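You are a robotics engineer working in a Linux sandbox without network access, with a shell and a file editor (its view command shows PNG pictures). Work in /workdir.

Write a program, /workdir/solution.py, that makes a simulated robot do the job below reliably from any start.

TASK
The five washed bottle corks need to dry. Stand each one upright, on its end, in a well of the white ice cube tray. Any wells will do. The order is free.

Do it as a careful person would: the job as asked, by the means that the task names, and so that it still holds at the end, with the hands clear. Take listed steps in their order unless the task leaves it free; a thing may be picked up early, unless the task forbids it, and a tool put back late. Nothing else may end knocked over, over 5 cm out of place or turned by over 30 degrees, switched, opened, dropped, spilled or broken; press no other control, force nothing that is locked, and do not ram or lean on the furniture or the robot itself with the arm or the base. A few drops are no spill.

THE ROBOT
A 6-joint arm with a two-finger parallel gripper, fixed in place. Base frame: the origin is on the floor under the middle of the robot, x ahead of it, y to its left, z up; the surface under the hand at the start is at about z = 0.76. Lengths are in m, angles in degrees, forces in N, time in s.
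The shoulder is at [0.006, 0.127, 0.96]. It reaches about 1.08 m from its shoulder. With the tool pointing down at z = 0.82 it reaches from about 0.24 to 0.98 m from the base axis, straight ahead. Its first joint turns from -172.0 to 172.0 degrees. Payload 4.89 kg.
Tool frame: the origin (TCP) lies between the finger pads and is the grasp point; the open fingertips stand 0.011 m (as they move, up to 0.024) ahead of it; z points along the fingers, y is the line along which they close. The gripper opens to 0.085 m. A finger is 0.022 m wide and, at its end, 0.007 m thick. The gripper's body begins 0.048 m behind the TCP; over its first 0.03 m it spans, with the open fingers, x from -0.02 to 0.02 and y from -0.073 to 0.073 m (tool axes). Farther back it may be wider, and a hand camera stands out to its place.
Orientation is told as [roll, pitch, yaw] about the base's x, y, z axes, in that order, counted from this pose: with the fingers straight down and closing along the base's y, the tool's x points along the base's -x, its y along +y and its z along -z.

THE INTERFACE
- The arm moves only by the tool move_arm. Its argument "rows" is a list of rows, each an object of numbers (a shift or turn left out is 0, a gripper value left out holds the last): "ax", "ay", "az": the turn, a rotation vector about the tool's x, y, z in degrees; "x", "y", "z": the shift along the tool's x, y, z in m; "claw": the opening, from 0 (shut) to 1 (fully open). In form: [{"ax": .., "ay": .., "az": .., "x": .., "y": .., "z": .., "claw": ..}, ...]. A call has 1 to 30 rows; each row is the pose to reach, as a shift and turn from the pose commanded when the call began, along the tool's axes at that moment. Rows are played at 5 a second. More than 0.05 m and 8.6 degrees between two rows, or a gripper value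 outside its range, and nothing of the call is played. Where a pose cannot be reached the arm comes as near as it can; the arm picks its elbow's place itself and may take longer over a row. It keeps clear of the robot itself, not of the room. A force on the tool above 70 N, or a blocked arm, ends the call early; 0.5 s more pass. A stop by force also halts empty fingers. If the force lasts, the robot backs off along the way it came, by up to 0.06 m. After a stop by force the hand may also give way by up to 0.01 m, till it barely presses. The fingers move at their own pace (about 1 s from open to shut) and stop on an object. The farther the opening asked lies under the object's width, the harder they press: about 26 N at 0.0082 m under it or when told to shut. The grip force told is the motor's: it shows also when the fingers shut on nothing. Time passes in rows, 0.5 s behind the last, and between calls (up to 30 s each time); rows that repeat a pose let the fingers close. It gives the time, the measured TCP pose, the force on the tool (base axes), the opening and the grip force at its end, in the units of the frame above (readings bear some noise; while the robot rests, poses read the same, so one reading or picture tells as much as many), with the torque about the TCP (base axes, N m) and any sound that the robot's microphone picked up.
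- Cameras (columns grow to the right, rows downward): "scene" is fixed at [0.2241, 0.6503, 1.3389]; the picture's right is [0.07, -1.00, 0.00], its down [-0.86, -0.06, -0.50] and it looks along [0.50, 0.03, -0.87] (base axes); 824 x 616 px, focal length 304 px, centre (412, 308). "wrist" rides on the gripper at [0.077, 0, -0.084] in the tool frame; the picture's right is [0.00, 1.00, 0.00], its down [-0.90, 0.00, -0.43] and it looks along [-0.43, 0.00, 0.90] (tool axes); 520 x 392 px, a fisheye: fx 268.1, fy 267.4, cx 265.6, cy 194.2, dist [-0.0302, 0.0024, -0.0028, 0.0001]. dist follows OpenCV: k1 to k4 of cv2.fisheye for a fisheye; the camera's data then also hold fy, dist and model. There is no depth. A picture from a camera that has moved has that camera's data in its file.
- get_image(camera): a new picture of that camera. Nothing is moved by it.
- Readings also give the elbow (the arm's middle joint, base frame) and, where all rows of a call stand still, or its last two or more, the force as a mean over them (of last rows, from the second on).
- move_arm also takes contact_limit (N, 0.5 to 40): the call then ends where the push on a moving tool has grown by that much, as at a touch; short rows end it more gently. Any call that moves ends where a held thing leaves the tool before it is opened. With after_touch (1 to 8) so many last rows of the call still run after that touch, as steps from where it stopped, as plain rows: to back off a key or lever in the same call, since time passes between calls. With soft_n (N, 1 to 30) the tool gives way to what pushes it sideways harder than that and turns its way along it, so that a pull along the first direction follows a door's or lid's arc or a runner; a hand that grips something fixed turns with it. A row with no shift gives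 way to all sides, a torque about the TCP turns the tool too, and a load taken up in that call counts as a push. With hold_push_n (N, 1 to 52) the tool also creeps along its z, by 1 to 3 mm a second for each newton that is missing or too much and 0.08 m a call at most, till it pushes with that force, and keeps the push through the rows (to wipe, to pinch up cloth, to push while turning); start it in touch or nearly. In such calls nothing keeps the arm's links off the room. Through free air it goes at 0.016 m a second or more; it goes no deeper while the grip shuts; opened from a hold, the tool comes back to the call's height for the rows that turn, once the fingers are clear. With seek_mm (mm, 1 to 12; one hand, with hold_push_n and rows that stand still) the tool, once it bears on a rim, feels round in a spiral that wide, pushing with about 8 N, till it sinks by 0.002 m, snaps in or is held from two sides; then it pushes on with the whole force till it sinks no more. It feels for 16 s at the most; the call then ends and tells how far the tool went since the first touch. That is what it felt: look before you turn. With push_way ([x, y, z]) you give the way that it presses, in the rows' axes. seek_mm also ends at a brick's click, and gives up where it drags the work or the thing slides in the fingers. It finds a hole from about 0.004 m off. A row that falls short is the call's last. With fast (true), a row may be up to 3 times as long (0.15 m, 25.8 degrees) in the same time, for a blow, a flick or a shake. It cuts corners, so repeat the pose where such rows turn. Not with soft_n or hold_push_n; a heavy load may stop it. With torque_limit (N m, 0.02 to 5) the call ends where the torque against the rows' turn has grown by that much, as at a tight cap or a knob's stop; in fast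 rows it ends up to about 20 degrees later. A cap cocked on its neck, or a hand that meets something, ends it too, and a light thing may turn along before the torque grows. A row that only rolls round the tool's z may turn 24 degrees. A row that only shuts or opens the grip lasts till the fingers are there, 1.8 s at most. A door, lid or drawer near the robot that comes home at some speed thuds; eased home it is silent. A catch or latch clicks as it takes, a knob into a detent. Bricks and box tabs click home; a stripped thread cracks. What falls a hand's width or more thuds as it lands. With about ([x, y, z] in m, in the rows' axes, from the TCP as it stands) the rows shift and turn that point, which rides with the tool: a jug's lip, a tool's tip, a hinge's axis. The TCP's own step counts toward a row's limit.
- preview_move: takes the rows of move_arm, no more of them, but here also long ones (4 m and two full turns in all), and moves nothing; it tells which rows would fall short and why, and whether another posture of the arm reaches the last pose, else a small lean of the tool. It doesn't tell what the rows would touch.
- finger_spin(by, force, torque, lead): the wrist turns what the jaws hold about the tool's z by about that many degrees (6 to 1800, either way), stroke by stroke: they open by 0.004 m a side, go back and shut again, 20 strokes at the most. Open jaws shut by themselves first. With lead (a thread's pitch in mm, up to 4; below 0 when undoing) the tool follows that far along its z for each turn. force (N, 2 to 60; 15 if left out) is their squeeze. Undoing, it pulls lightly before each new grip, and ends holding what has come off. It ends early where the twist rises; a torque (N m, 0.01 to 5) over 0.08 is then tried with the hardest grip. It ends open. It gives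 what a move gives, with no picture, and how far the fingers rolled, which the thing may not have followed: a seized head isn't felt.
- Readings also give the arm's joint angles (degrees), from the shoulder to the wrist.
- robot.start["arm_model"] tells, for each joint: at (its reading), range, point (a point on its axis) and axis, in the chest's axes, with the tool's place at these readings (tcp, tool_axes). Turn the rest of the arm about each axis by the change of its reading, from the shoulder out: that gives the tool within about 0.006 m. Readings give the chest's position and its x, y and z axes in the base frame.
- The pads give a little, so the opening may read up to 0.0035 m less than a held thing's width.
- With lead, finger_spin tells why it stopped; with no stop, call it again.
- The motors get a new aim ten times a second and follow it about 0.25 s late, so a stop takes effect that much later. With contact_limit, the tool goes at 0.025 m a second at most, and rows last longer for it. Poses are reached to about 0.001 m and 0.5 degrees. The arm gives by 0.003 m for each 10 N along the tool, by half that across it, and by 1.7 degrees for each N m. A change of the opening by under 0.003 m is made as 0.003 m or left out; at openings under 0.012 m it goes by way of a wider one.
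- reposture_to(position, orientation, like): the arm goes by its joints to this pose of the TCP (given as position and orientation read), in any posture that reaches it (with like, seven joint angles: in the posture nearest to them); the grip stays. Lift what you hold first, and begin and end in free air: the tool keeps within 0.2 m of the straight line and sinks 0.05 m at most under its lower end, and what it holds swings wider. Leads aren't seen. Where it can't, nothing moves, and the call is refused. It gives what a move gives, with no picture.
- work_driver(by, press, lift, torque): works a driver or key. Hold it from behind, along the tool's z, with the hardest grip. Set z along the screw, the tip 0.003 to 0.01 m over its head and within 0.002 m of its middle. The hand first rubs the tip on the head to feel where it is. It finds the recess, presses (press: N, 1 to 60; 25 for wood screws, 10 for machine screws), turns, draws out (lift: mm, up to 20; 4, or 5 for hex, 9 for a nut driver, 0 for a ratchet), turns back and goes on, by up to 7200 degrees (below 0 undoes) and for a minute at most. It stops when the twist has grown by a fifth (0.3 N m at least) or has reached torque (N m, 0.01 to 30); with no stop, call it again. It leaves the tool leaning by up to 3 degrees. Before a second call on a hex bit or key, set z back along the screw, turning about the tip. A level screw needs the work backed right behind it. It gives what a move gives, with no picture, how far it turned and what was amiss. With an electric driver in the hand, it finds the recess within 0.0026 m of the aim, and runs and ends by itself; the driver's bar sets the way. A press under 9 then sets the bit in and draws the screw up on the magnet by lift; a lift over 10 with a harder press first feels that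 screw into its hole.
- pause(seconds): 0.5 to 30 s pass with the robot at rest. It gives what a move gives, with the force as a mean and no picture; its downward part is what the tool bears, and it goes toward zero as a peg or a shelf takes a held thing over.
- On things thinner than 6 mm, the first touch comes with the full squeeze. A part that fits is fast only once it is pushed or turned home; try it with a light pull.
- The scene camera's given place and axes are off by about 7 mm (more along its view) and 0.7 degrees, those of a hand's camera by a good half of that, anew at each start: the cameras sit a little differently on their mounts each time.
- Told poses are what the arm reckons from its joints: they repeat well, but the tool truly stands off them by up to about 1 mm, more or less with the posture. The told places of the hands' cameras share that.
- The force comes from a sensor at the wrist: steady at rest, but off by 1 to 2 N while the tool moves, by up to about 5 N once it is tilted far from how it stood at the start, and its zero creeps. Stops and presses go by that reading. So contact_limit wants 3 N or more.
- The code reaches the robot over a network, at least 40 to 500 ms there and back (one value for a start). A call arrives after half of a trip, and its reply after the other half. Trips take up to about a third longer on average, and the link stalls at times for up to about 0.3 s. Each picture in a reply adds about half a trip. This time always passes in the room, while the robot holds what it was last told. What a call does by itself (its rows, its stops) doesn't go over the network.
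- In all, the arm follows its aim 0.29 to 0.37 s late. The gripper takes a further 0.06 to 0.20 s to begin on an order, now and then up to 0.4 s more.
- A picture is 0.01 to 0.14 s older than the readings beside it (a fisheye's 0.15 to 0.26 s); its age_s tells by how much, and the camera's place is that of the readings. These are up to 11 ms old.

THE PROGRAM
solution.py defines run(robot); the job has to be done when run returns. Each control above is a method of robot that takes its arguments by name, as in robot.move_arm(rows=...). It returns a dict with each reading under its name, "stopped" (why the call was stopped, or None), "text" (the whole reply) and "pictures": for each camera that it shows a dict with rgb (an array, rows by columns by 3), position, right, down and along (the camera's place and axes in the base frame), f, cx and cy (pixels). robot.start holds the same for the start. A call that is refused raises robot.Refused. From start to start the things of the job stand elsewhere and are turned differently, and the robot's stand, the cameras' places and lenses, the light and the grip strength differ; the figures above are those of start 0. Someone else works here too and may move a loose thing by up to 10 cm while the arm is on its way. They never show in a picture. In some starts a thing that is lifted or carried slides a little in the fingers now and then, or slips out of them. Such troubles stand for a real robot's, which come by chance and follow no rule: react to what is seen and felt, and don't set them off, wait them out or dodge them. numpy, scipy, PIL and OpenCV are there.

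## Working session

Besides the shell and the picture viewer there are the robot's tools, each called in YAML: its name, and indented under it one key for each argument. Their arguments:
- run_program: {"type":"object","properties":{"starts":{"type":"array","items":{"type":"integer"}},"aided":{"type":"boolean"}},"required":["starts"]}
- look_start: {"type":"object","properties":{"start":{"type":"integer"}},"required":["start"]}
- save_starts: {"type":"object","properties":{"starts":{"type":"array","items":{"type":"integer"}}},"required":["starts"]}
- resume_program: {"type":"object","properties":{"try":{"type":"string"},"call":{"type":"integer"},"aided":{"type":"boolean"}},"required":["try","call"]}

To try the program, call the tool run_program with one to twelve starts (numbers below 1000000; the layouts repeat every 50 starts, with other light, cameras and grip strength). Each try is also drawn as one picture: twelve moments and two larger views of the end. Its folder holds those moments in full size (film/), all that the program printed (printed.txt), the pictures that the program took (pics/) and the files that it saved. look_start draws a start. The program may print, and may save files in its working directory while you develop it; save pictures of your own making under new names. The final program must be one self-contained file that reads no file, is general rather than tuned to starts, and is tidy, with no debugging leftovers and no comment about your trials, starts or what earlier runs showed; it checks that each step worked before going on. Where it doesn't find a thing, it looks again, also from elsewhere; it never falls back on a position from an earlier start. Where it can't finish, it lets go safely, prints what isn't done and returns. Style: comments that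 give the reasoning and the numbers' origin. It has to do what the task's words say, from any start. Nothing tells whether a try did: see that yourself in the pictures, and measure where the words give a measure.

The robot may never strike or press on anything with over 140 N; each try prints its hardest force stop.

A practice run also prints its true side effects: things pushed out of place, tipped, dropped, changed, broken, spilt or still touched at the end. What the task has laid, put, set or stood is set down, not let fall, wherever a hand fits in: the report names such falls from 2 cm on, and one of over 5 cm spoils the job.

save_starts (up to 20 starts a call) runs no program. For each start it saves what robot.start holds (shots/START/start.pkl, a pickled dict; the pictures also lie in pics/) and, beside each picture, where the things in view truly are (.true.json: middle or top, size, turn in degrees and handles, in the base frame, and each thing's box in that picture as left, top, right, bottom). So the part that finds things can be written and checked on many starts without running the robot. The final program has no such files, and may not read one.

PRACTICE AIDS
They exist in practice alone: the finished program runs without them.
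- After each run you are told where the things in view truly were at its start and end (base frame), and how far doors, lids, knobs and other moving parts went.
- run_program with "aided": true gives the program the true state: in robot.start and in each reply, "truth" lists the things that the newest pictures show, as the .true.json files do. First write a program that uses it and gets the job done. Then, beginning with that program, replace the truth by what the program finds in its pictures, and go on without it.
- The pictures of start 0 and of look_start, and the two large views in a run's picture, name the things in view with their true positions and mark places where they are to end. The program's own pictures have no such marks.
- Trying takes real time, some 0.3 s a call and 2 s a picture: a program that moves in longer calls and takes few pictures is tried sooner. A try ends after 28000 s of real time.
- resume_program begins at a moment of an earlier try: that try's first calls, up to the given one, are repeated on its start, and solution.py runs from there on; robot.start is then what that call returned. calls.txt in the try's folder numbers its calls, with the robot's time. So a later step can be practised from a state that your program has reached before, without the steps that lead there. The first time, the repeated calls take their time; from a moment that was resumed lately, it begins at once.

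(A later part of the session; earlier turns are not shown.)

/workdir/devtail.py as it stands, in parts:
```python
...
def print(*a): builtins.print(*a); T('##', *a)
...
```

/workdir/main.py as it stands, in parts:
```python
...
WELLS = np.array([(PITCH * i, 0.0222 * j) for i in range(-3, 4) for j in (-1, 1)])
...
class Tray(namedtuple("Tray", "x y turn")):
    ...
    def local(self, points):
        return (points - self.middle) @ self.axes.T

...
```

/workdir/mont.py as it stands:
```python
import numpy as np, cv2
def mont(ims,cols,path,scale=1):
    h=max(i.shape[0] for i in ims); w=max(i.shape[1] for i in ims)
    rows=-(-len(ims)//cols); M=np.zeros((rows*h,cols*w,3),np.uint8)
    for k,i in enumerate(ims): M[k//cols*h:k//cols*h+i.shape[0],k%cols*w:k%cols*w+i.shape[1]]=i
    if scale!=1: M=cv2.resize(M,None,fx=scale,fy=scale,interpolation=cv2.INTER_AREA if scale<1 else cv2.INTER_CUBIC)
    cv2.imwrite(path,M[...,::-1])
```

run_program:
  starts: [200,207,214,216,219,222,225,231,232,238]

```text
start 200: the program ran to its end; ended at 415 s after 166 calls; force stops 0; side effects: none; picture: runs/029_start200/film.png
truly, at the start (base frame, m): cork middle [0.791, 0.547, 0.78], turned -138.0 degrees; ice cube tray middle [0.284, 0.653, 0.776], turned -36.0 degrees; cork middle [0.49, 0.6, 0.78], turned 62.0 degrees; cork middle [0.665, 0.375, 0.78], turned -6.0 degrees; cork middle [0.567, 0.578, 0.78], turned -71.0 degrees; cork middle [0.373, 0.453, 0.78], turned 138.0 degrees
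truly, at the end (base frame, m): cork middle [0.186, 0.697, 0.784], turned -92.0 degrees; ice cube tray middle [0.284, 0.653, 0.776], turned -36.0 degrees; cork middle [0.357, 0.574, 0.784], turned 76.0 degrees; cork middle [0.3, 0.615, 0.784], turned 19.0 degrees; cork middle [0.24, 0.712, 0.784], turned -47.0 degrees; cork middle [0.354, 0.63, 0.784], turned 153.0 degrees; spoon middle [0.27, 0.91, 0.764], turned 0.0 degrees; round loaf middle [0.5, 0.9, 0.812], turned -90.0 degrees; breakfast bowl middle [0.27, 1.03, 0.792], turned 23.0 degrees
Setback: the cork slipped out of the fingers.
Setback: a cork is not where it was.
All five corks stand upright in wells of the tray.

start 207: the program ran to its end; ended at 358 s after 147 calls; force stops 0; side effects: none; picture: runs/029_start207/film.png
truly, at the start (base frame, m): cork middle [0.933, 0.338, 0.78], turned -110.0 degrees; ice cube tray middle [0.584, 0.659, 0.776], turned -167.0 degrees; cork middle [0.844, 0.505, 0.78], turned 44.0 degrees; cork middle [0.75, 0.378, 0.78], turned 178.0 degrees; cork middle [0.548, 0.416, 0.78], turned -39.0 degrees; cork middle [0.244, 0.606, 0.78], turned -33.0 degrees
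truly, at the end (base frame, m): cork middle [0.521, 0.621, 0.784], turned -77.0 degrees; ice cube tray middle [0.584, 0.659, 0.776], turned -167.0 degrees; cork middle [0.589, 0.638, 0.784], turned 67.0 degrees; cork middle [0.546, 0.672, 0.784], turned -144.0 degrees; cork middle [0.615, 0.687, 0.784], turned -26.0 degrees; cork middle [0.477, 0.656, 0.784], turned -50.0 degrees; round loaf middle [0.55, 0.85, 0.812], turned -90.0 degrees; cider cup middle [0.823, 0.79, 0.789], turned -127.0 degrees; spoon middle [0.32, 0.86, 0.764], turned 0.0 degrees; jam jar middle [0.62, 1.04, 0.809], turned -24.0 degrees; breakfast bowl middle [0.32, 0.98, 0.792], turned 23.0 degrees
All five corks stand upright in wells of the tray.

start 214: the program ran to its end; ended at 394 s after 145 calls; force stops 0; side effects: none; picture: runs/029_start214/film.png
truly, at the start (base frame, m): cork middle [0.947, 0.477, 0.78], turned -114.0 degrees; ice cube tray middle [0.417, 0.618, 0.776], turned -178.0 degrees; cork middle [0.738, 0.577, 0.78], turned -149.0 degrees; cork middle [0.789, 0.278, 0.78], turned 78.0 degrees; cork middle [0.453, 0.45, 0.78], turned -49.0 degrees; cork middle [0.443, 0.345, 0.78], turned 19.0 degrees
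truly, at the end (base frame, m): cork middle [0.523, 0.598, 0.784], turned -62.0 degrees; ice cube tray middle [0.417, 0.618, 0.776], turned -178.0 degrees; cork middle [0.416, 0.64, 0.784], turned -147.0 degrees; cork middle [0.381, 0.594, 0.784], turned 121.0 degrees; cork middle [0.311, 0.592, 0.784], turned -47.0 degrees; cork middle [0.345, 0.639, 0.784], turned 92.0 degrees; round loaf middle [0.55, 0.8, 0.812], turned -90.0 degrees; spoon middle [0.32, 0.81, 0.764], turned 0.0 degrees; breakfast bowl middle [0.32, 0.93, 0.792], turned 23.0 degrees; jam jar middle [0.62, 0.99, 0.809], turned -24.0 degrees
Setback: a cork is not where it was.
All five corks stand upright in wells of the tray.

start 216: the program ran to its end; ended at 307 s after 131 calls; force stops 0; side effects: none; picture: runs/029_start216/film.png
truly, at the start (base frame, m): cork middle [0.832, 0.639, 0.78], turned -73.0 degrees; ice cube tray middle [0.626, 0.572, 0.776], turned -168.0 degrees; cork middle [0.797, 0.343, 0.78], turned -103.0 degrees; cork middle [0.306, 0.474, 0.78], turned -180.0 degrees; cork middle [0.265, 0.59, 0.78], turned 10.0 degrees; cork middle [0.164, 0.652, 0.78], turned -36.0 degrees
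truly, at the end (base frame, m): cork middle [0.588, 0.586, 0.784], turned -31.0 degrees; ice cube tray middle [0.626, 0.572, 0.776], turned -168.0 degrees; cork middle [0.519, 0.572, 0.784], turned -80.0 degrees; cork middle [0.562, 0.536, 0.784], turned 174.0 degrees; cork middle [0.691, 0.609, 0.784], turned 63.0 degrees; cork middle [0.734, 0.573, 0.784], turned -74.0 degrees; cider cup middle [0.723, 0.791, 0.789], turned -127.0 degrees; round loaf middle [0.45, 0.85, 0.812], turned -90.0 degrees
All five corks stand upright in wells of the tray.

start 219: the program ran to its end; ended at 314 s after 129 calls; force stops 0; side effects: none; picture: runs/029_start219/film.png
truly, at the start (base frame, m): cork middle [0.879, 0.419, 0.78], turned -2.0 degrees; ice cube tray middle [0.547, 0.673, 0.776], turned -178.0 degrees; cork middle [0.46, 0.391, 0.78], turned 128.0 degrees; cork middle [0.547, 0.532, 0.78], turned 144.0 degrees; cork middle [0.438, 0.548, 0.78], turned 37.0 degrees; cork middle [0.296, 0.718, 0.78], turned 41.0 degrees
truly, at the end (base frame, m): cork middle [0.654, 0.654, 0.784], turned 21.0 degrees; ice cube tray middle [0.547, 0.673, 0.776], turned -178.0 degrees; cork middle [0.478, 0.648, 0.784], turned 140.0 degrees; cork middle [0.44, 0.691, 0.784], turned 157.0 degrees; cork middle [0.511, 0.693, 0.784], turned 41.0 degrees; cork middle [0.443, 0.646, 0.784], turned 23.0 degrees; round loaf middle [0.5, 0.9, 0.812], turned -90.0 degrees; cider cup middle [0.773, 0.841, 0.789], turned -127.0 degrees; spoon middle [0.27, 0.91, 0.764], turned 0.0 degrees; jam jar middle [0.57, 1.09, 0.809], turned -24.0 degrees
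All five corks stand upright in wells of the tray.

start 222: the program ran to its end; ended at 346 s after 136 calls; force stops 0; side effects: none; picture: runs/029_start222/film.png
truly, at the start (base frame, m): cork middle [0.716, 0.354, 0.78], turned 53.0 degrees; ice cube tray middle [0.481, 0.559, 0.776], turned -74.0 degrees; cork middle [0.665, 0.529, 0.78], turned -96.0 degrees; cork middle [0.662, 0.577, 0.78], turned -180.0 degrees; cork middle [0.492, 0.384, 0.78], turned 43.0 degrees; cork middle [0.267, 0.311, 0.78], turned 145.0 degrees
truly, at the end (base frame, m): cork middle [0.513, 0.532, 0.784], turned 69.0 degrees; ice cube tray middle [0.481, 0.559, 0.776], turned -74.0 degrees; cork middle [0.474, 0.666, 0.784], turned -81.0 degrees; cork middle [0.492, 0.599, 0.784], turned -173.0 degrees; cork middle [0.533, 0.465, 0.784], turned 40.0 degrees; cork middle [0.48, 0.486, 0.784], turned 142.0 degrees; round loaf middle [0.5, 0.85, 0.812], turned -90.0 degrees; cider cup middle [0.773, 0.79, 0.789], turned -127.0 degrees; spoon middle [0.27, 0.86, 0.764], turned 0.0 degrees
All five corks stand upright in wells of the tray.

start 225: the program ran to its end; ended at 406 s after 143 calls; force stops 0; side effects: none; picture: runs/029_start225/film.png
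truly, at the start (base frame, m): cork middle [0.816, 0.577, 0.78], turned 41.0 degrees; ice cube tray middle [0.423, 0.62, 0.776], turned -5.0 degrees; cork middle [0.508, 0.468, 0.78], turned 70.0 degrees; cork middle [0.673, 0.327, 0.78], turned 14.0 degrees; cork middle [0.579, 0.328, 0.78], turned -64.0 degrees; cork middle [0.448, 0.452, 0.78], turned -95.0 degrees
truly, at the end (base frame, m): cork middle [0.526, 0.59, 0.784], turned 55.0 degrees; ice cube tray middle [0.423, 0.62, 0.776], turned -5.0 degrees; cork middle [0.422, 0.596, 0.784], turned 57.0 degrees; cork middle [0.352, 0.602, 0.784], turned 49.0 degrees; cork middle [0.391, 0.644, 0.784], turned -28.0 degrees; cork middle [0.321, 0.65, 0.784], turned -69.0 degrees; round loaf middle [0.5, 0.85, 0.812], turned -90.0 degrees; spoon middle [0.27, 0.86, 0.764], turned 0.0 degrees; breakfast bowl middle [0.27, 0.98, 0.792], turned 23.0 degrees; cider cup middle [0.773, 0.79, 0.789], turned -127.0 degrees; jam jar middle [0.57, 1.04, 0.809], turned -24.0 degrees
Setback: a cork is not where it was.
All five corks stand upright in wells of the tray.

start 231: the program ran to its end; ended at 294 s after 130 calls; force stops 0; side effects: none; picture: runs/029_start231/film.png
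truly, at the start (base frame, m): cork middle [0.586, 0.315, 0.78], turned -135.0 degrees; ice cube tray middle [0.606, 0.613, 0.776], turned 17.0 degrees; cork middle [0.608, 0.49, 0.78], turned -135.0 degrees; cork middle [0.579, 0.444, 0.78], turned -94.0 degrees; cork middle [0.429, 0.397, 0.78], turned -53.0 degrees; cork middle [0.437, 0.325, 0.78], turned 98.0 degrees; round loaf middle [0.5, 0.85, 0.812], turned -90.0 degrees; spoon middle [0.27, 0.86, 0.764], turned 0.0 degrees
truly, at the end (base frame, m): cork middle [0.634, 0.645, 0.784], turned -117.0 degrees; ice cube tray middle [0.606, 0.613, 0.776], turned 17.0 degrees; cork middle [0.567, 0.624, 0.784], turned -128.0 degrees; cork middle [0.499, 0.604, 0.784], turned -76.0 degrees; cork middle [0.546, 0.57, 0.784], turned -46.0 degrees; cork middle [0.613, 0.592, 0.784], turned 115.0 degrees; round loaf middle [0.5, 0.85, 0.812], turned -90.0 degrees; cider cup middle [0.773, 0.79, 0.789], turned -127.0 degrees; spoon middle [0.27, 0.86, 0.764], turned 0.0 degrees; jam jar middle [0.57, 1.04, 0.809], turned -24.0 degrees
All five corks stand upright in wells of the tray.

start 232: the program ran to its end; ended at 460 s after 172 calls; force stops 0; side effects: none; picture: runs/029_start232/film.png
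truly, at the start (base frame, m): cork middle [0.792, 0.284, 0.78], turned -130.0 degrees; ice cube tray middle [0.435, 0.512, 0.776], turned 83.0 degrees; cork middle [0.726, 0.326, 0.78], turned -122.0 degrees; cork middle [0.394, 0.285, 0.78], turned 136.0 degrees; cork middle [0.275, 0.262, 0.78], turned 43.0 degrees; cork middle [0.21, 0.467, 0.78], turned 79.0 degrees; spoon middle [0.27, 0.81, 0.764], turned 0.0 degrees
truly, at the end (base frame, m): cork middle [0.463, 0.545, 0.784], turned -80.0 degrees; ice cube tray middle [0.435, 0.512, 0.776], turned 83.0 degrees; cork middle [0.473, 0.613, 0.784], turned -45.0 degrees; cork middle [0.445, 0.406, 0.784], turned 170.0 degrees; cork middle [0.454, 0.474, 0.784], turned 86.0 degrees; cork middle [0.404, 0.446, 0.784], turned 22.0 degrees; round loaf middle [0.5, 0.8, 0.812], turned -90.0 degrees; spoon middle [0.27, 0.81, 0.764], turned 0.0 degrees; cider cup middle [0.773, 0.74, 0.789], turned -127.0 degrees
Setback: the cork slipped out of the fingers.
Setback: a cork is not where it was.
All five corks stand upright in wells of the tray.

start 238: the program ran to its end; ended at 344 s after 148 calls; force stops 0; side effects: none; picture: runs/029_start238/film.png
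truly, at the start (base frame, m): cork middle [0.858, 0.608, 0.78], turned -50.0 degrees; ice cube tray middle [0.593, 0.62, 0.776], turned -174.0 degrees; cork middle [0.685, 0.369, 0.78], turned 176.0 degrees; cork middle [0.631, 0.339, 0.78], turned 133.0 degrees; cork middle [0.414, 0.504, 0.78], turned 103.0 degrees; cork middle [0.401, 0.414, 0.78], turned 34.0 degrees
truly, at the end (base frame, m): cork middle [0.595, 0.596, 0.784], turned -5.0 degrees; ice cube tray middle [0.593, 0.62, 0.776], turned -174.0 degrees; cork middle [0.627, 0.644, 0.784], turned -178.0 degrees; cork middle [0.526, 0.589, 0.784], turned 131.0 degrees; cork middle [0.486, 0.631, 0.784], turned 108.0 degrees; cork middle [0.555, 0.637, 0.784], turned 39.0 degrees; round loaf middle [0.5, 0.85, 0.812], turned -90.0 degrees; cider cup middle [0.773, 0.79, 0.789], turned -127.0 degrees; spoon middle [0.27, 0.86, 0.764], turned 0.0 degrees; jam jar middle [0.57, 1.04, 0.809], turned -24.0 degrees
Setback: a cork is not where it was.
All five corks stand upright in wells of the tray.
```

run_program:
  starts: [40,41,42,43,44,45,46,47,48,49]

```text
start 40: the program ran to its end; ended at 297 s after 128 calls; force stops 0; side effects: none; picture: runs/030_start40/film.png
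truly, at the start (base frame, m): cork middle [0.621, 0.586, 0.78], turned 26.0 degrees; ice cube tray middle [0.355, 0.601, 0.776], turned 168.0 degrees; cork middle [0.817, 0.635, 0.78], turned -40.0 degrees; cork middle [0.577, 0.689, 0.78], turned 145.0 degrees; cork middle [0.571, 0.39, 0.78], turned -119.0 degrees; cork middle [0.487, 0.382, 0.78], turned 155.0 degrees
truly, at the end (base frame, m): cork middle [0.28, 0.594, 0.784], turned 43.0 degrees; ice cube tray middle [0.355, 0.601, 0.776], turned 168.0 degrees; cork middle [0.453, 0.556, 0.784], turned -31.0 degrees; cork middle [0.256, 0.645, 0.784], turned 163.0 degrees; cork middle [0.35, 0.579, 0.784], turned -92.0 degrees; cork middle [0.324, 0.631, 0.784], turned -177.0 degrees; spoon middle [0.27, 0.86, 0.764], turned 0.0 degrees; round loaf middle [0.5, 0.85, 0.812], turned -90.0 degrees; breakfast bowl middle [0.27, 0.98, 0.792], turned 23.0 degrees
All five corks stand upright in wells of the tray.

start 41: the program ran to its end; ended at 340 s after 140 calls; force stops 0; side effects: none; picture: runs/030_start41/film.png
truly, at the start (base frame, m): cork middle [0.835, 0.601, 0.78], turned -50.0 degrees; ice cube tray middle [0.479, 0.568, 0.776], turned 177.0 degrees; cork middle [0.86, 0.556, 0.78], turned -112.0 degrees; cork middle [0.476, 0.428, 0.78], turned 119.0 degrees; cork middle [0.74, 0.46, 0.78], turned -79.0 degrees; cork middle [0.413, 0.407, 0.78], turned -89.0 degrees
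truly, at the end (base frame, m): cork middle [0.553, 0.586, 0.784], turned -43.0 degrees; ice cube tray middle [0.48, 0.568, 0.776], turned 177.0 degrees; cork middle [0.585, 0.541, 0.784], turned -104.0 degrees; cork middle [0.447, 0.592, 0.784], turned 136.0 degrees; cork middle [0.41, 0.549, 0.784], turned -57.0 degrees; cork middle [0.377, 0.594, 0.784], turned -72.0 degrees; round loaf middle [0.55, 0.9, 0.812], turned -90.0 degrees; spoon middle [0.32, 0.91, 0.764], turned 0.0 degrees
Setback: a cork is not where it was.
All five corks stand upright in wells of the tray.

start 42: the program ran to its end; ended at 346 s after 135 calls; force stops 0; side effects: none; picture: runs/030_start42/film.png
truly, at the start (base frame, m): cork middle [0.883, 0.574, 0.78], turned -96.0 degrees; ice cube tray middle [0.409, 0.552, 0.776], turned -142.0 degrees; cork middle [0.451, 0.286, 0.78], turned 133.0 degrees; cork middle [0.576, 0.319, 0.78], turned 158.0 degrees; cork middle [0.306, 0.301, 0.78], turned 98.0 degrees; cork middle [0.398, 0.383, 0.78], turned 75.0 degrees
truly, at the end (base frame, m): cork middle [0.451, 0.555, 0.784], turned -48.0 degrees; ice cube tray middle [0.409, 0.552, 0.776], turned -142.0 degrees; cork middle [0.395, 0.57, 0.784], turned 162.0 degrees; cork middle [0.451, 0.613, 0.784], turned -174.0 degrees; cork middle [0.368, 0.492, 0.784], turned 116.0 degrees; cork middle [0.313, 0.505, 0.784], turned 93.0 degrees; round loaf middle [0.5, 0.8, 0.812], turned -90.0 degrees; spoon middle [0.27, 0.81, 0.764], turned 0.0 degrees; breakfast bowl middle [0.27, 0.93, 0.792], turned 23.0 degrees
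All five corks stand upright in wells of the tray.

start 43: the program ran to its end; ended at 347 s after 133 calls; force stops 0; side effects: none; picture: runs/030_start43/film.png
truly, at the start (base frame, m): cork middle [0.754, 0.478, 0.78], turned 122.0 degrees; ice cube tray middle [0.519, 0.579, 0.776], turned 177.0 degrees; cork middle [0.881, 0.559, 0.78], turned -27.0 degrees; cork middle [0.802, 0.547, 0.78], turned 93.0 degrees; cork middle [0.337, 0.351, 0.78], turned 63.0 degrees; cork middle [0.344, 0.406, 0.78], turned 33.0 degrees
truly, at the end (base frame, m): cork middle [0.448, 0.559, 0.784], turned 121.0 degrees; ice cube tray middle [0.519, 0.579, 0.776], turned 177.0 degrees; cork middle [0.623, 0.55, 0.784], turned 7.0 degrees; cork middle [0.591, 0.596, 0.784], turned 100.0 degrees; cork middle [0.484, 0.603, 0.784], turned 70.0 degrees; cork middle [0.415, 0.607, 0.784], turned 43.0 degrees; round loaf middle [0.55, 0.85, 0.812], turned -90.0 degrees; spoon middle [0.32, 0.86, 0.764], turned 0.0 degrees; cider cup middle [0.823, 0.791, 0.789], turned -127.0 degrees
All five corks stand upright in wells of the tray.

start 44: the program ran to its end; ended at 436 s after 168 calls; force stops 0; side effects: none; picture: runs/030_start44/film.png
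truly, at the start (base frame, m): cork middle [0.728, 0.344, 0.78], turned 144.0 degrees; ice cube tray middle [0.58, 0.561, 0.776], turned -33.0 degrees; cork middle [0.887, 0.402, 0.78], turned -93.0 degrees; cork middle [0.459, 0.303, 0.78], turned -40.0 degrees; cork middle [0.393, 0.454, 0.78], turned 101.0 degrees; cork middle [0.341, 0.637, 0.78], turned 49.0 degrees
truly, at the end (base frame, m): cork middle [0.509, 0.58, 0.784], turned -178.0 degrees; ice cube tray middle [0.58, 0.561, 0.776], turned -33.0 degrees; cork middle [0.504, 0.636, 0.784], turned -51.0 degrees; cork middle [0.563, 0.599, 0.784], turned 21.0 degrees; cork middle [0.568, 0.542, 0.784], turned 93.0 degrees; cork middle [0.479, 0.599, 0.784], turned 18.0 degrees; round loaf middle [0.55, 0.8, 0.812], turned -90.0 degrees; cider cup middle [0.823, 0.74, 0.789], turned -127.0 degrees; spoon middle [0.32, 0.81, 0.764], turned 0.0 degrees; jam jar middle [0.62, 0.99, 0.809], turned -24.0 degrees
Setback: the cork slipped out of the fingers.
Setback: a cork is not where it was.
All five corks stand upright in wells of the tray.

start 45: the program ran to its end; ended at 491 s after 202 calls; force stops 0; side effects: none; picture: runs/030_start45/film.png
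truly, at the start (base frame, m): cork middle [0.702, 0.353, 0.78], turned 114.0 degrees; ice cube tray middle [0.515, 0.554, 0.776], turned -3.0 degrees; cork middle [0.53, 0.385, 0.78], turned -87.0 degrees; cork middle [0.591, 0.323, 0.78], turned -178.0 degrees; cork middle [0.602, 0.4, 0.78], turned -66.0 degrees; cork middle [0.302, 0.514, 0.78], turned 108.0 degrees
truly, at the end (base frame, m): cork middle [0.514, 0.531, 0.784], turned 111.0 degrees; ice cube tray middle [0.515, 0.554, 0.776], turned -3.0 degrees; cork middle [0.41, 0.581, 0.784], turned -70.0 degrees; cork middle [0.55, 0.574, 0.784], turned 179.0 degrees; cork middle [0.481, 0.577, 0.784], turned -87.0 degrees; cork middle [0.443, 0.535, 0.784], turned 103.0 degrees; round loaf middle [0.5, 0.85, 0.812], turned -90.0 degrees; cider cup middle [0.773, 0.79, 0.789], turned -127.0 degrees; spoon middle [0.27, 0.86, 0.764], turned 0.0 degrees
Setback: the cork slipped out of the fingers.
All five corks stand upright in wells of the tray.

start 46: the program ran to its end; ended at 372 s after 144 calls; force stops 0; side effects: none; picture: runs/030_start46/film.png
truly, at the start (base frame, m): cork middle [0.853, 0.696, 0.78], turned -97.0 degrees; ice cube tray middle [0.511, 0.418, 0.776], turned 0.0 degrees; cork middle [0.713, 0.596, 0.78], turned -140.0 degrees; cork middle [0.5, 0.708, 0.78], turned -44.0 degrees; cork middle [0.336, 0.587, 0.78], turned -162.0 degrees; cork middle [0.399, 0.591, 0.78], turned 13.0 degrees
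truly, at the end (base frame, m): cork middle [0.442, 0.395, 0.784], turned -66.0 degrees; ice cube tray middle [0.511, 0.418, 0.776], turned 0.0 degrees; cork middle [0.511, 0.396, 0.784], turned -148.0 degrees; cork middle [0.406, 0.44, 0.784], turned -43.0 degrees; cork middle [0.547, 0.441, 0.784], turned -162.0 degrees; cork middle [0.477, 0.439, 0.784], turned 18.0 degrees
Setback: a cork is not where it was.
All five corks stand upright in wells of the tray.

start 47: the program ran to its end; ended at 360 s after 154 calls; force stops 0; side effects: none; picture: runs/030_start47/film.png
truly, at the start (base frame, m): cork middle [0.531, 0.439, 0.78], turned -151.0 degrees; ice cube tray middle [0.437, 0.696, 0.776], turned 14.0 degrees; cork middle [0.78, 0.661, 0.78], turned 163.0 degrees; cork middle [0.727, 0.424, 0.78], turned 94.0 degrees; cork middle [0.264, 0.472, 0.78], turned -40.0 degrees; cork middle [0.251, 0.707, 0.78], turned -26.0 degrees
truly, at the end (base frame, m): cork middle [0.375, 0.657, 0.784], turned -137.0 degrees; ice cube tray middle [0.437, 0.696, 0.776], turned 14.0 degrees; cork middle [0.33, 0.692, 0.784], turned 153.0 degrees; cork middle [0.398, 0.708, 0.784], turned 108.0 degrees; cork middle [0.467, 0.724, 0.784], turned -27.0 degrees; cork middle [0.34, 0.649, 0.784], turned -31.0 degrees; round loaf middle [0.5, 0.9, 0.812], turned -90.0 degrees; spoon middle [0.27, 0.91, 0.764], turned 0.0 degrees; breakfast bowl middle [0.27, 1.03, 0.792], turned 23.0 degrees; cider cup middle [0.773, 0.84, 0.789], turned -127.0 degrees; jam jar middle [0.57, 1.09, 0.809], turned -24.0 degrees
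Setback: a cork is not where it was.
All five corks stand upright in wells of the tray.

start 48: the program ran to its end; ended at 336 s after 137 calls; force stops 0; side effects: none; picture: runs/030_start48/film.png
truly, at the start (base frame, m): cork middle [0.766, 0.361, 0.78], turned 12.0 degrees; ice cube tray middle [0.442, 0.575, 0.776], turned 82.0 degrees; cork middle [0.456, 0.343, 0.78], turned 25.0 degrees; cork middle [0.406, 0.362, 0.78], turned 163.0 degrees; cork middle [0.667, 0.502, 0.78], turned -129.0 degrees; cork middle [0.283, 0.313, 0.78], turned -123.0 degrees
truly, at the end (base frame, m): cork middle [0.48, 0.676, 0.784], turned 44.0 degrees; ice cube tray middle [0.442, 0.575, 0.776], turned 82.0 degrees; cork middle [0.461, 0.537, 0.784], turned 37.0 degrees; cork middle [0.412, 0.509, 0.784], turned 174.0 degrees; cork middle [0.47, 0.606, 0.784], turned -117.0 degrees; cork middle [0.45, 0.467, 0.784], turned -118.0 degrees; round loaf middle [0.5, 0.85, 0.812], turned -90.0 degrees; spoon middle [0.27, 0.86, 0.764], turned 0.0 degrees; cider cup middle [0.773, 0.79, 0.789], turned -127.0 degrees
All five corks stand upright in wells of the tray.

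start 49: the program ran to its end; ended at 408 s after 161 calls; force stops 0; side effects: none; picture: runs/030_start49/film.png
truly, at the start (base frame, m): cork middle [0.791, 0.413, 0.78], turned -97.0 degrees; ice cube tray middle [0.618, 0.438, 0.776], turned 109.0 degrees; cork middle [0.796, 0.371, 0.78], turned -172.0 degrees; cork middle [0.479, 0.313, 0.78], turned 134.0 degrees; cork middle [0.258, 0.458, 0.78], turned 149.0 degrees; cork middle [0.203, 0.403, 0.78], turned -56.0 degrees
truly, at the end (base frame, m): cork middle [0.62, 0.365, 0.784], turned -109.0 degrees; ice cube tray middle [0.618, 0.438, 0.776], turned 110.0 degrees; cork middle [0.674, 0.347, 0.784], turned 157.0 degrees; cork middle [0.639, 0.447, 0.784], turned 133.0 degrees; cork middle [0.585, 0.464, 0.784], turned 127.0 degrees; cork middle [0.616, 0.512, 0.784], turned -88.0 degrees; cider cup middle [0.773, 0.741, 0.789], turned -127.0 degrees; round loaf middle [0.5, 0.8, 0.812], turned -90.0 degrees
Setback: a cork is not where it was.
Setback: the cork slipped out of the fingers.
All five corks stand upright in wells of the tray.
```

```bash
cd /workdir && cmp main.py solution.py && python - <<'EOF'
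import numpy as np, glob
from PIL import Image
from main import Tray, WELLS
from mont import mont
E={40:((.355,.601,168),[(.28,.594),(.453,.556),(.256,.645),(.35,.579),(.324,.631)]),
41:((.48,.568,177),[(.553,.586),(.585,.541),(.447,.592),(.41,.549),(.377,.594)]),
42:((.409,.552,-142),[(.451,.555),(.395,.57),(.451,.613),(.368,.492),(.313,.505)]),
43:((.519,.579,177),[(.448,.559),(.623,.55),(.591,.596),(.484,.603),(.415,.607)]),
44:((.58,.561,-33),[(.509,.58),(.504,.636),(.563,.599),(.568,.542),(.479,.599)]),
45:((.515,.554,-3),[(.514,.531),(.41,.581),(.55,.574),(.481,.577),(.443,.535)]),
46:((.511,.418,0),[(.442,.395),(.511,.396),(.406,.44),(.547,.441),(.477,.439)]),
47:((.437,.696,14),[(.375,.657),(.33,.692),(.398,.708),(.467,.724),(.34,.649)]),
48:((.442,.575,82),[(.48,.676),(.461,.537),(.412,.509),(.47,.606),(.45,.467)]),
49:((.618,.438,110),[(.62,.365),(.674,.347),(.639,.447),(.585,.464),(.616,.512)])}
ims=[]
for k,((x,y,t),cs) in E.items():
    tr=Tray(x,y,np.radians(t)); l=tr.local(np.array([(*c,0) for c in cs]))
    d=np.linalg.norm(l[:,None]-WELLS,axis=-1)
    print(k,d.argmin(1),'max off-centre mm %.1f'%(1e3*d.min(1).max()))
    f=sorted(glob.glob(f'runs/030_start{k}/pics/*wrist.png'),key=lambda f:int(f.split('/')[-1].split('_')[0]))[-1]
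    ims.append(np.array(Image.open(f).convert('RGB'))[10:270,70:460])
mont(ims,4,'my/a.png')
EOF
```

```text
40 [11  1 12  7  8] max off-centre mm 1.7
41 [ 2  1  8 11 12] max off-centre mm 2.0
42 [ 5  6  2 11 12] max off-centre mm 1.3
43 [11  1  2  8 12] max off-centre mm 1.7
44 [2 1 5 6 0] max off-centre mm 1.0
45 [6 1 9 5 2] max off-centre mm 1.3
46 [2 6 1 9 5] max off-centre mm 1.6
47 [2 1 5 9 0] max off-centre mm 2.4
48 [12  4  3  8  0] max off-centre mm 1.9
49 [ 3  0  6  9 10] max off-centre mm 1.4
```

View /workdir/my/a.png

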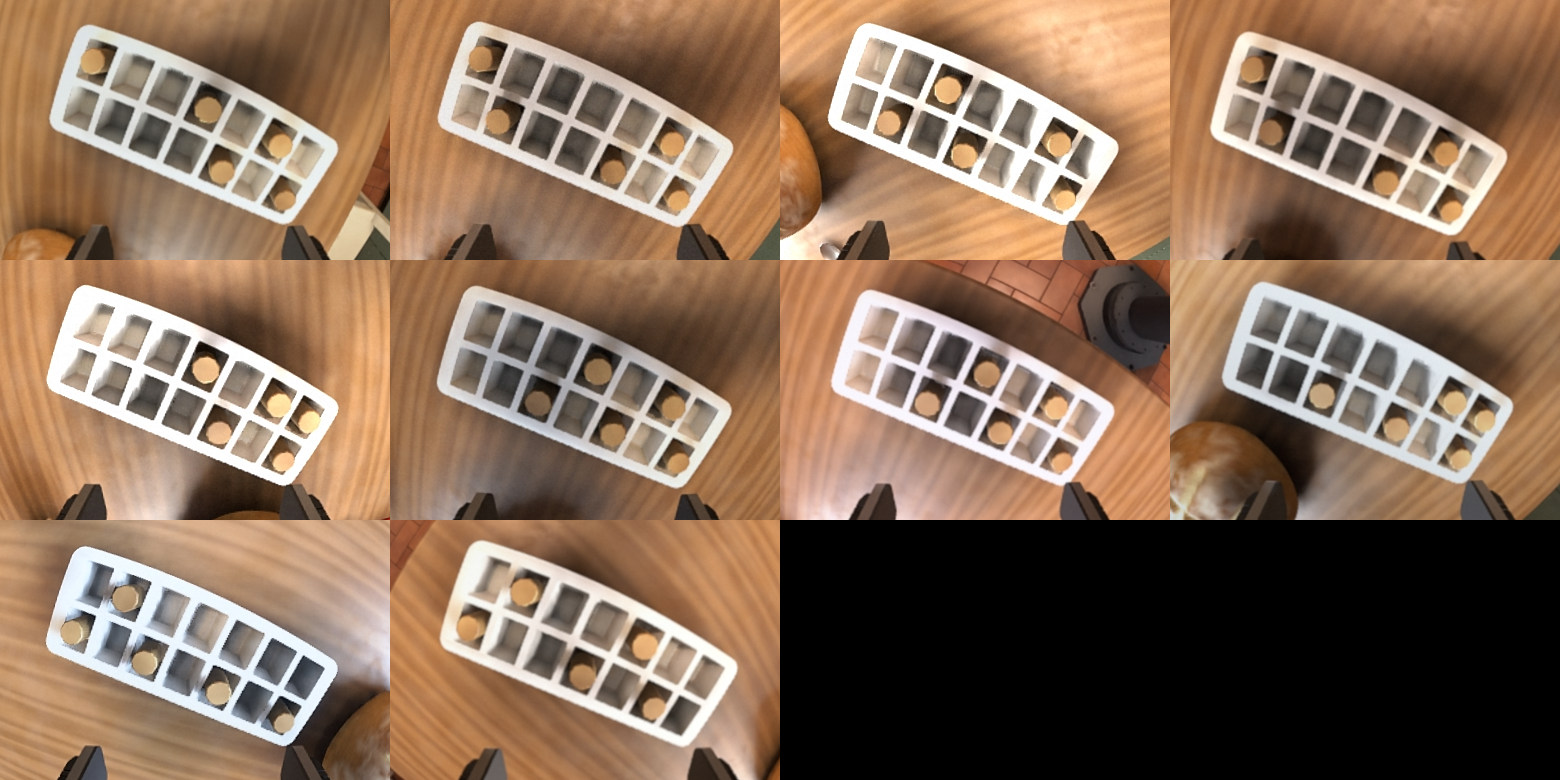

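View /workdir/runs/030_start45/film.png

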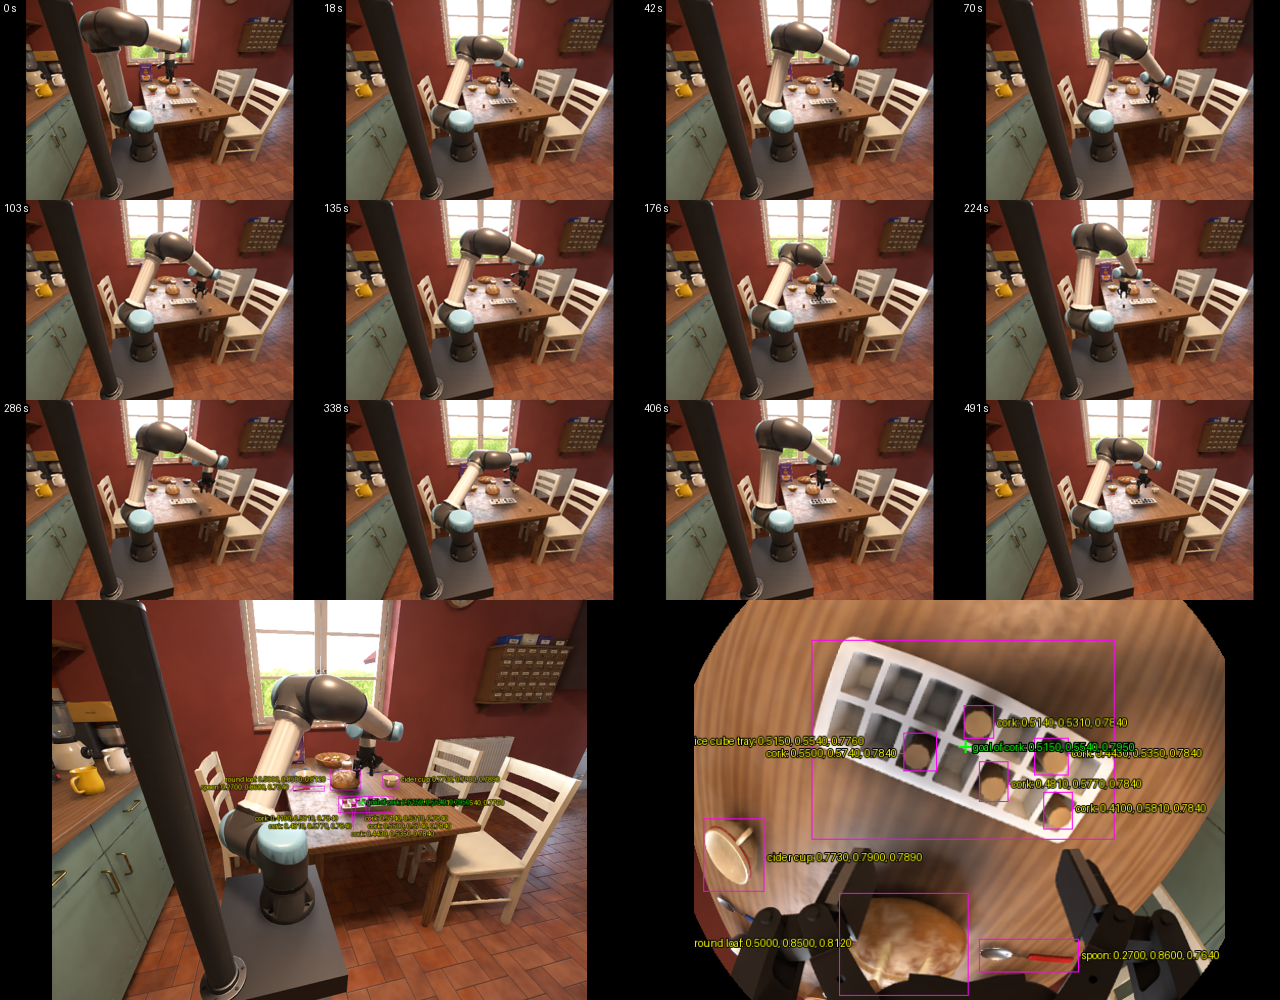

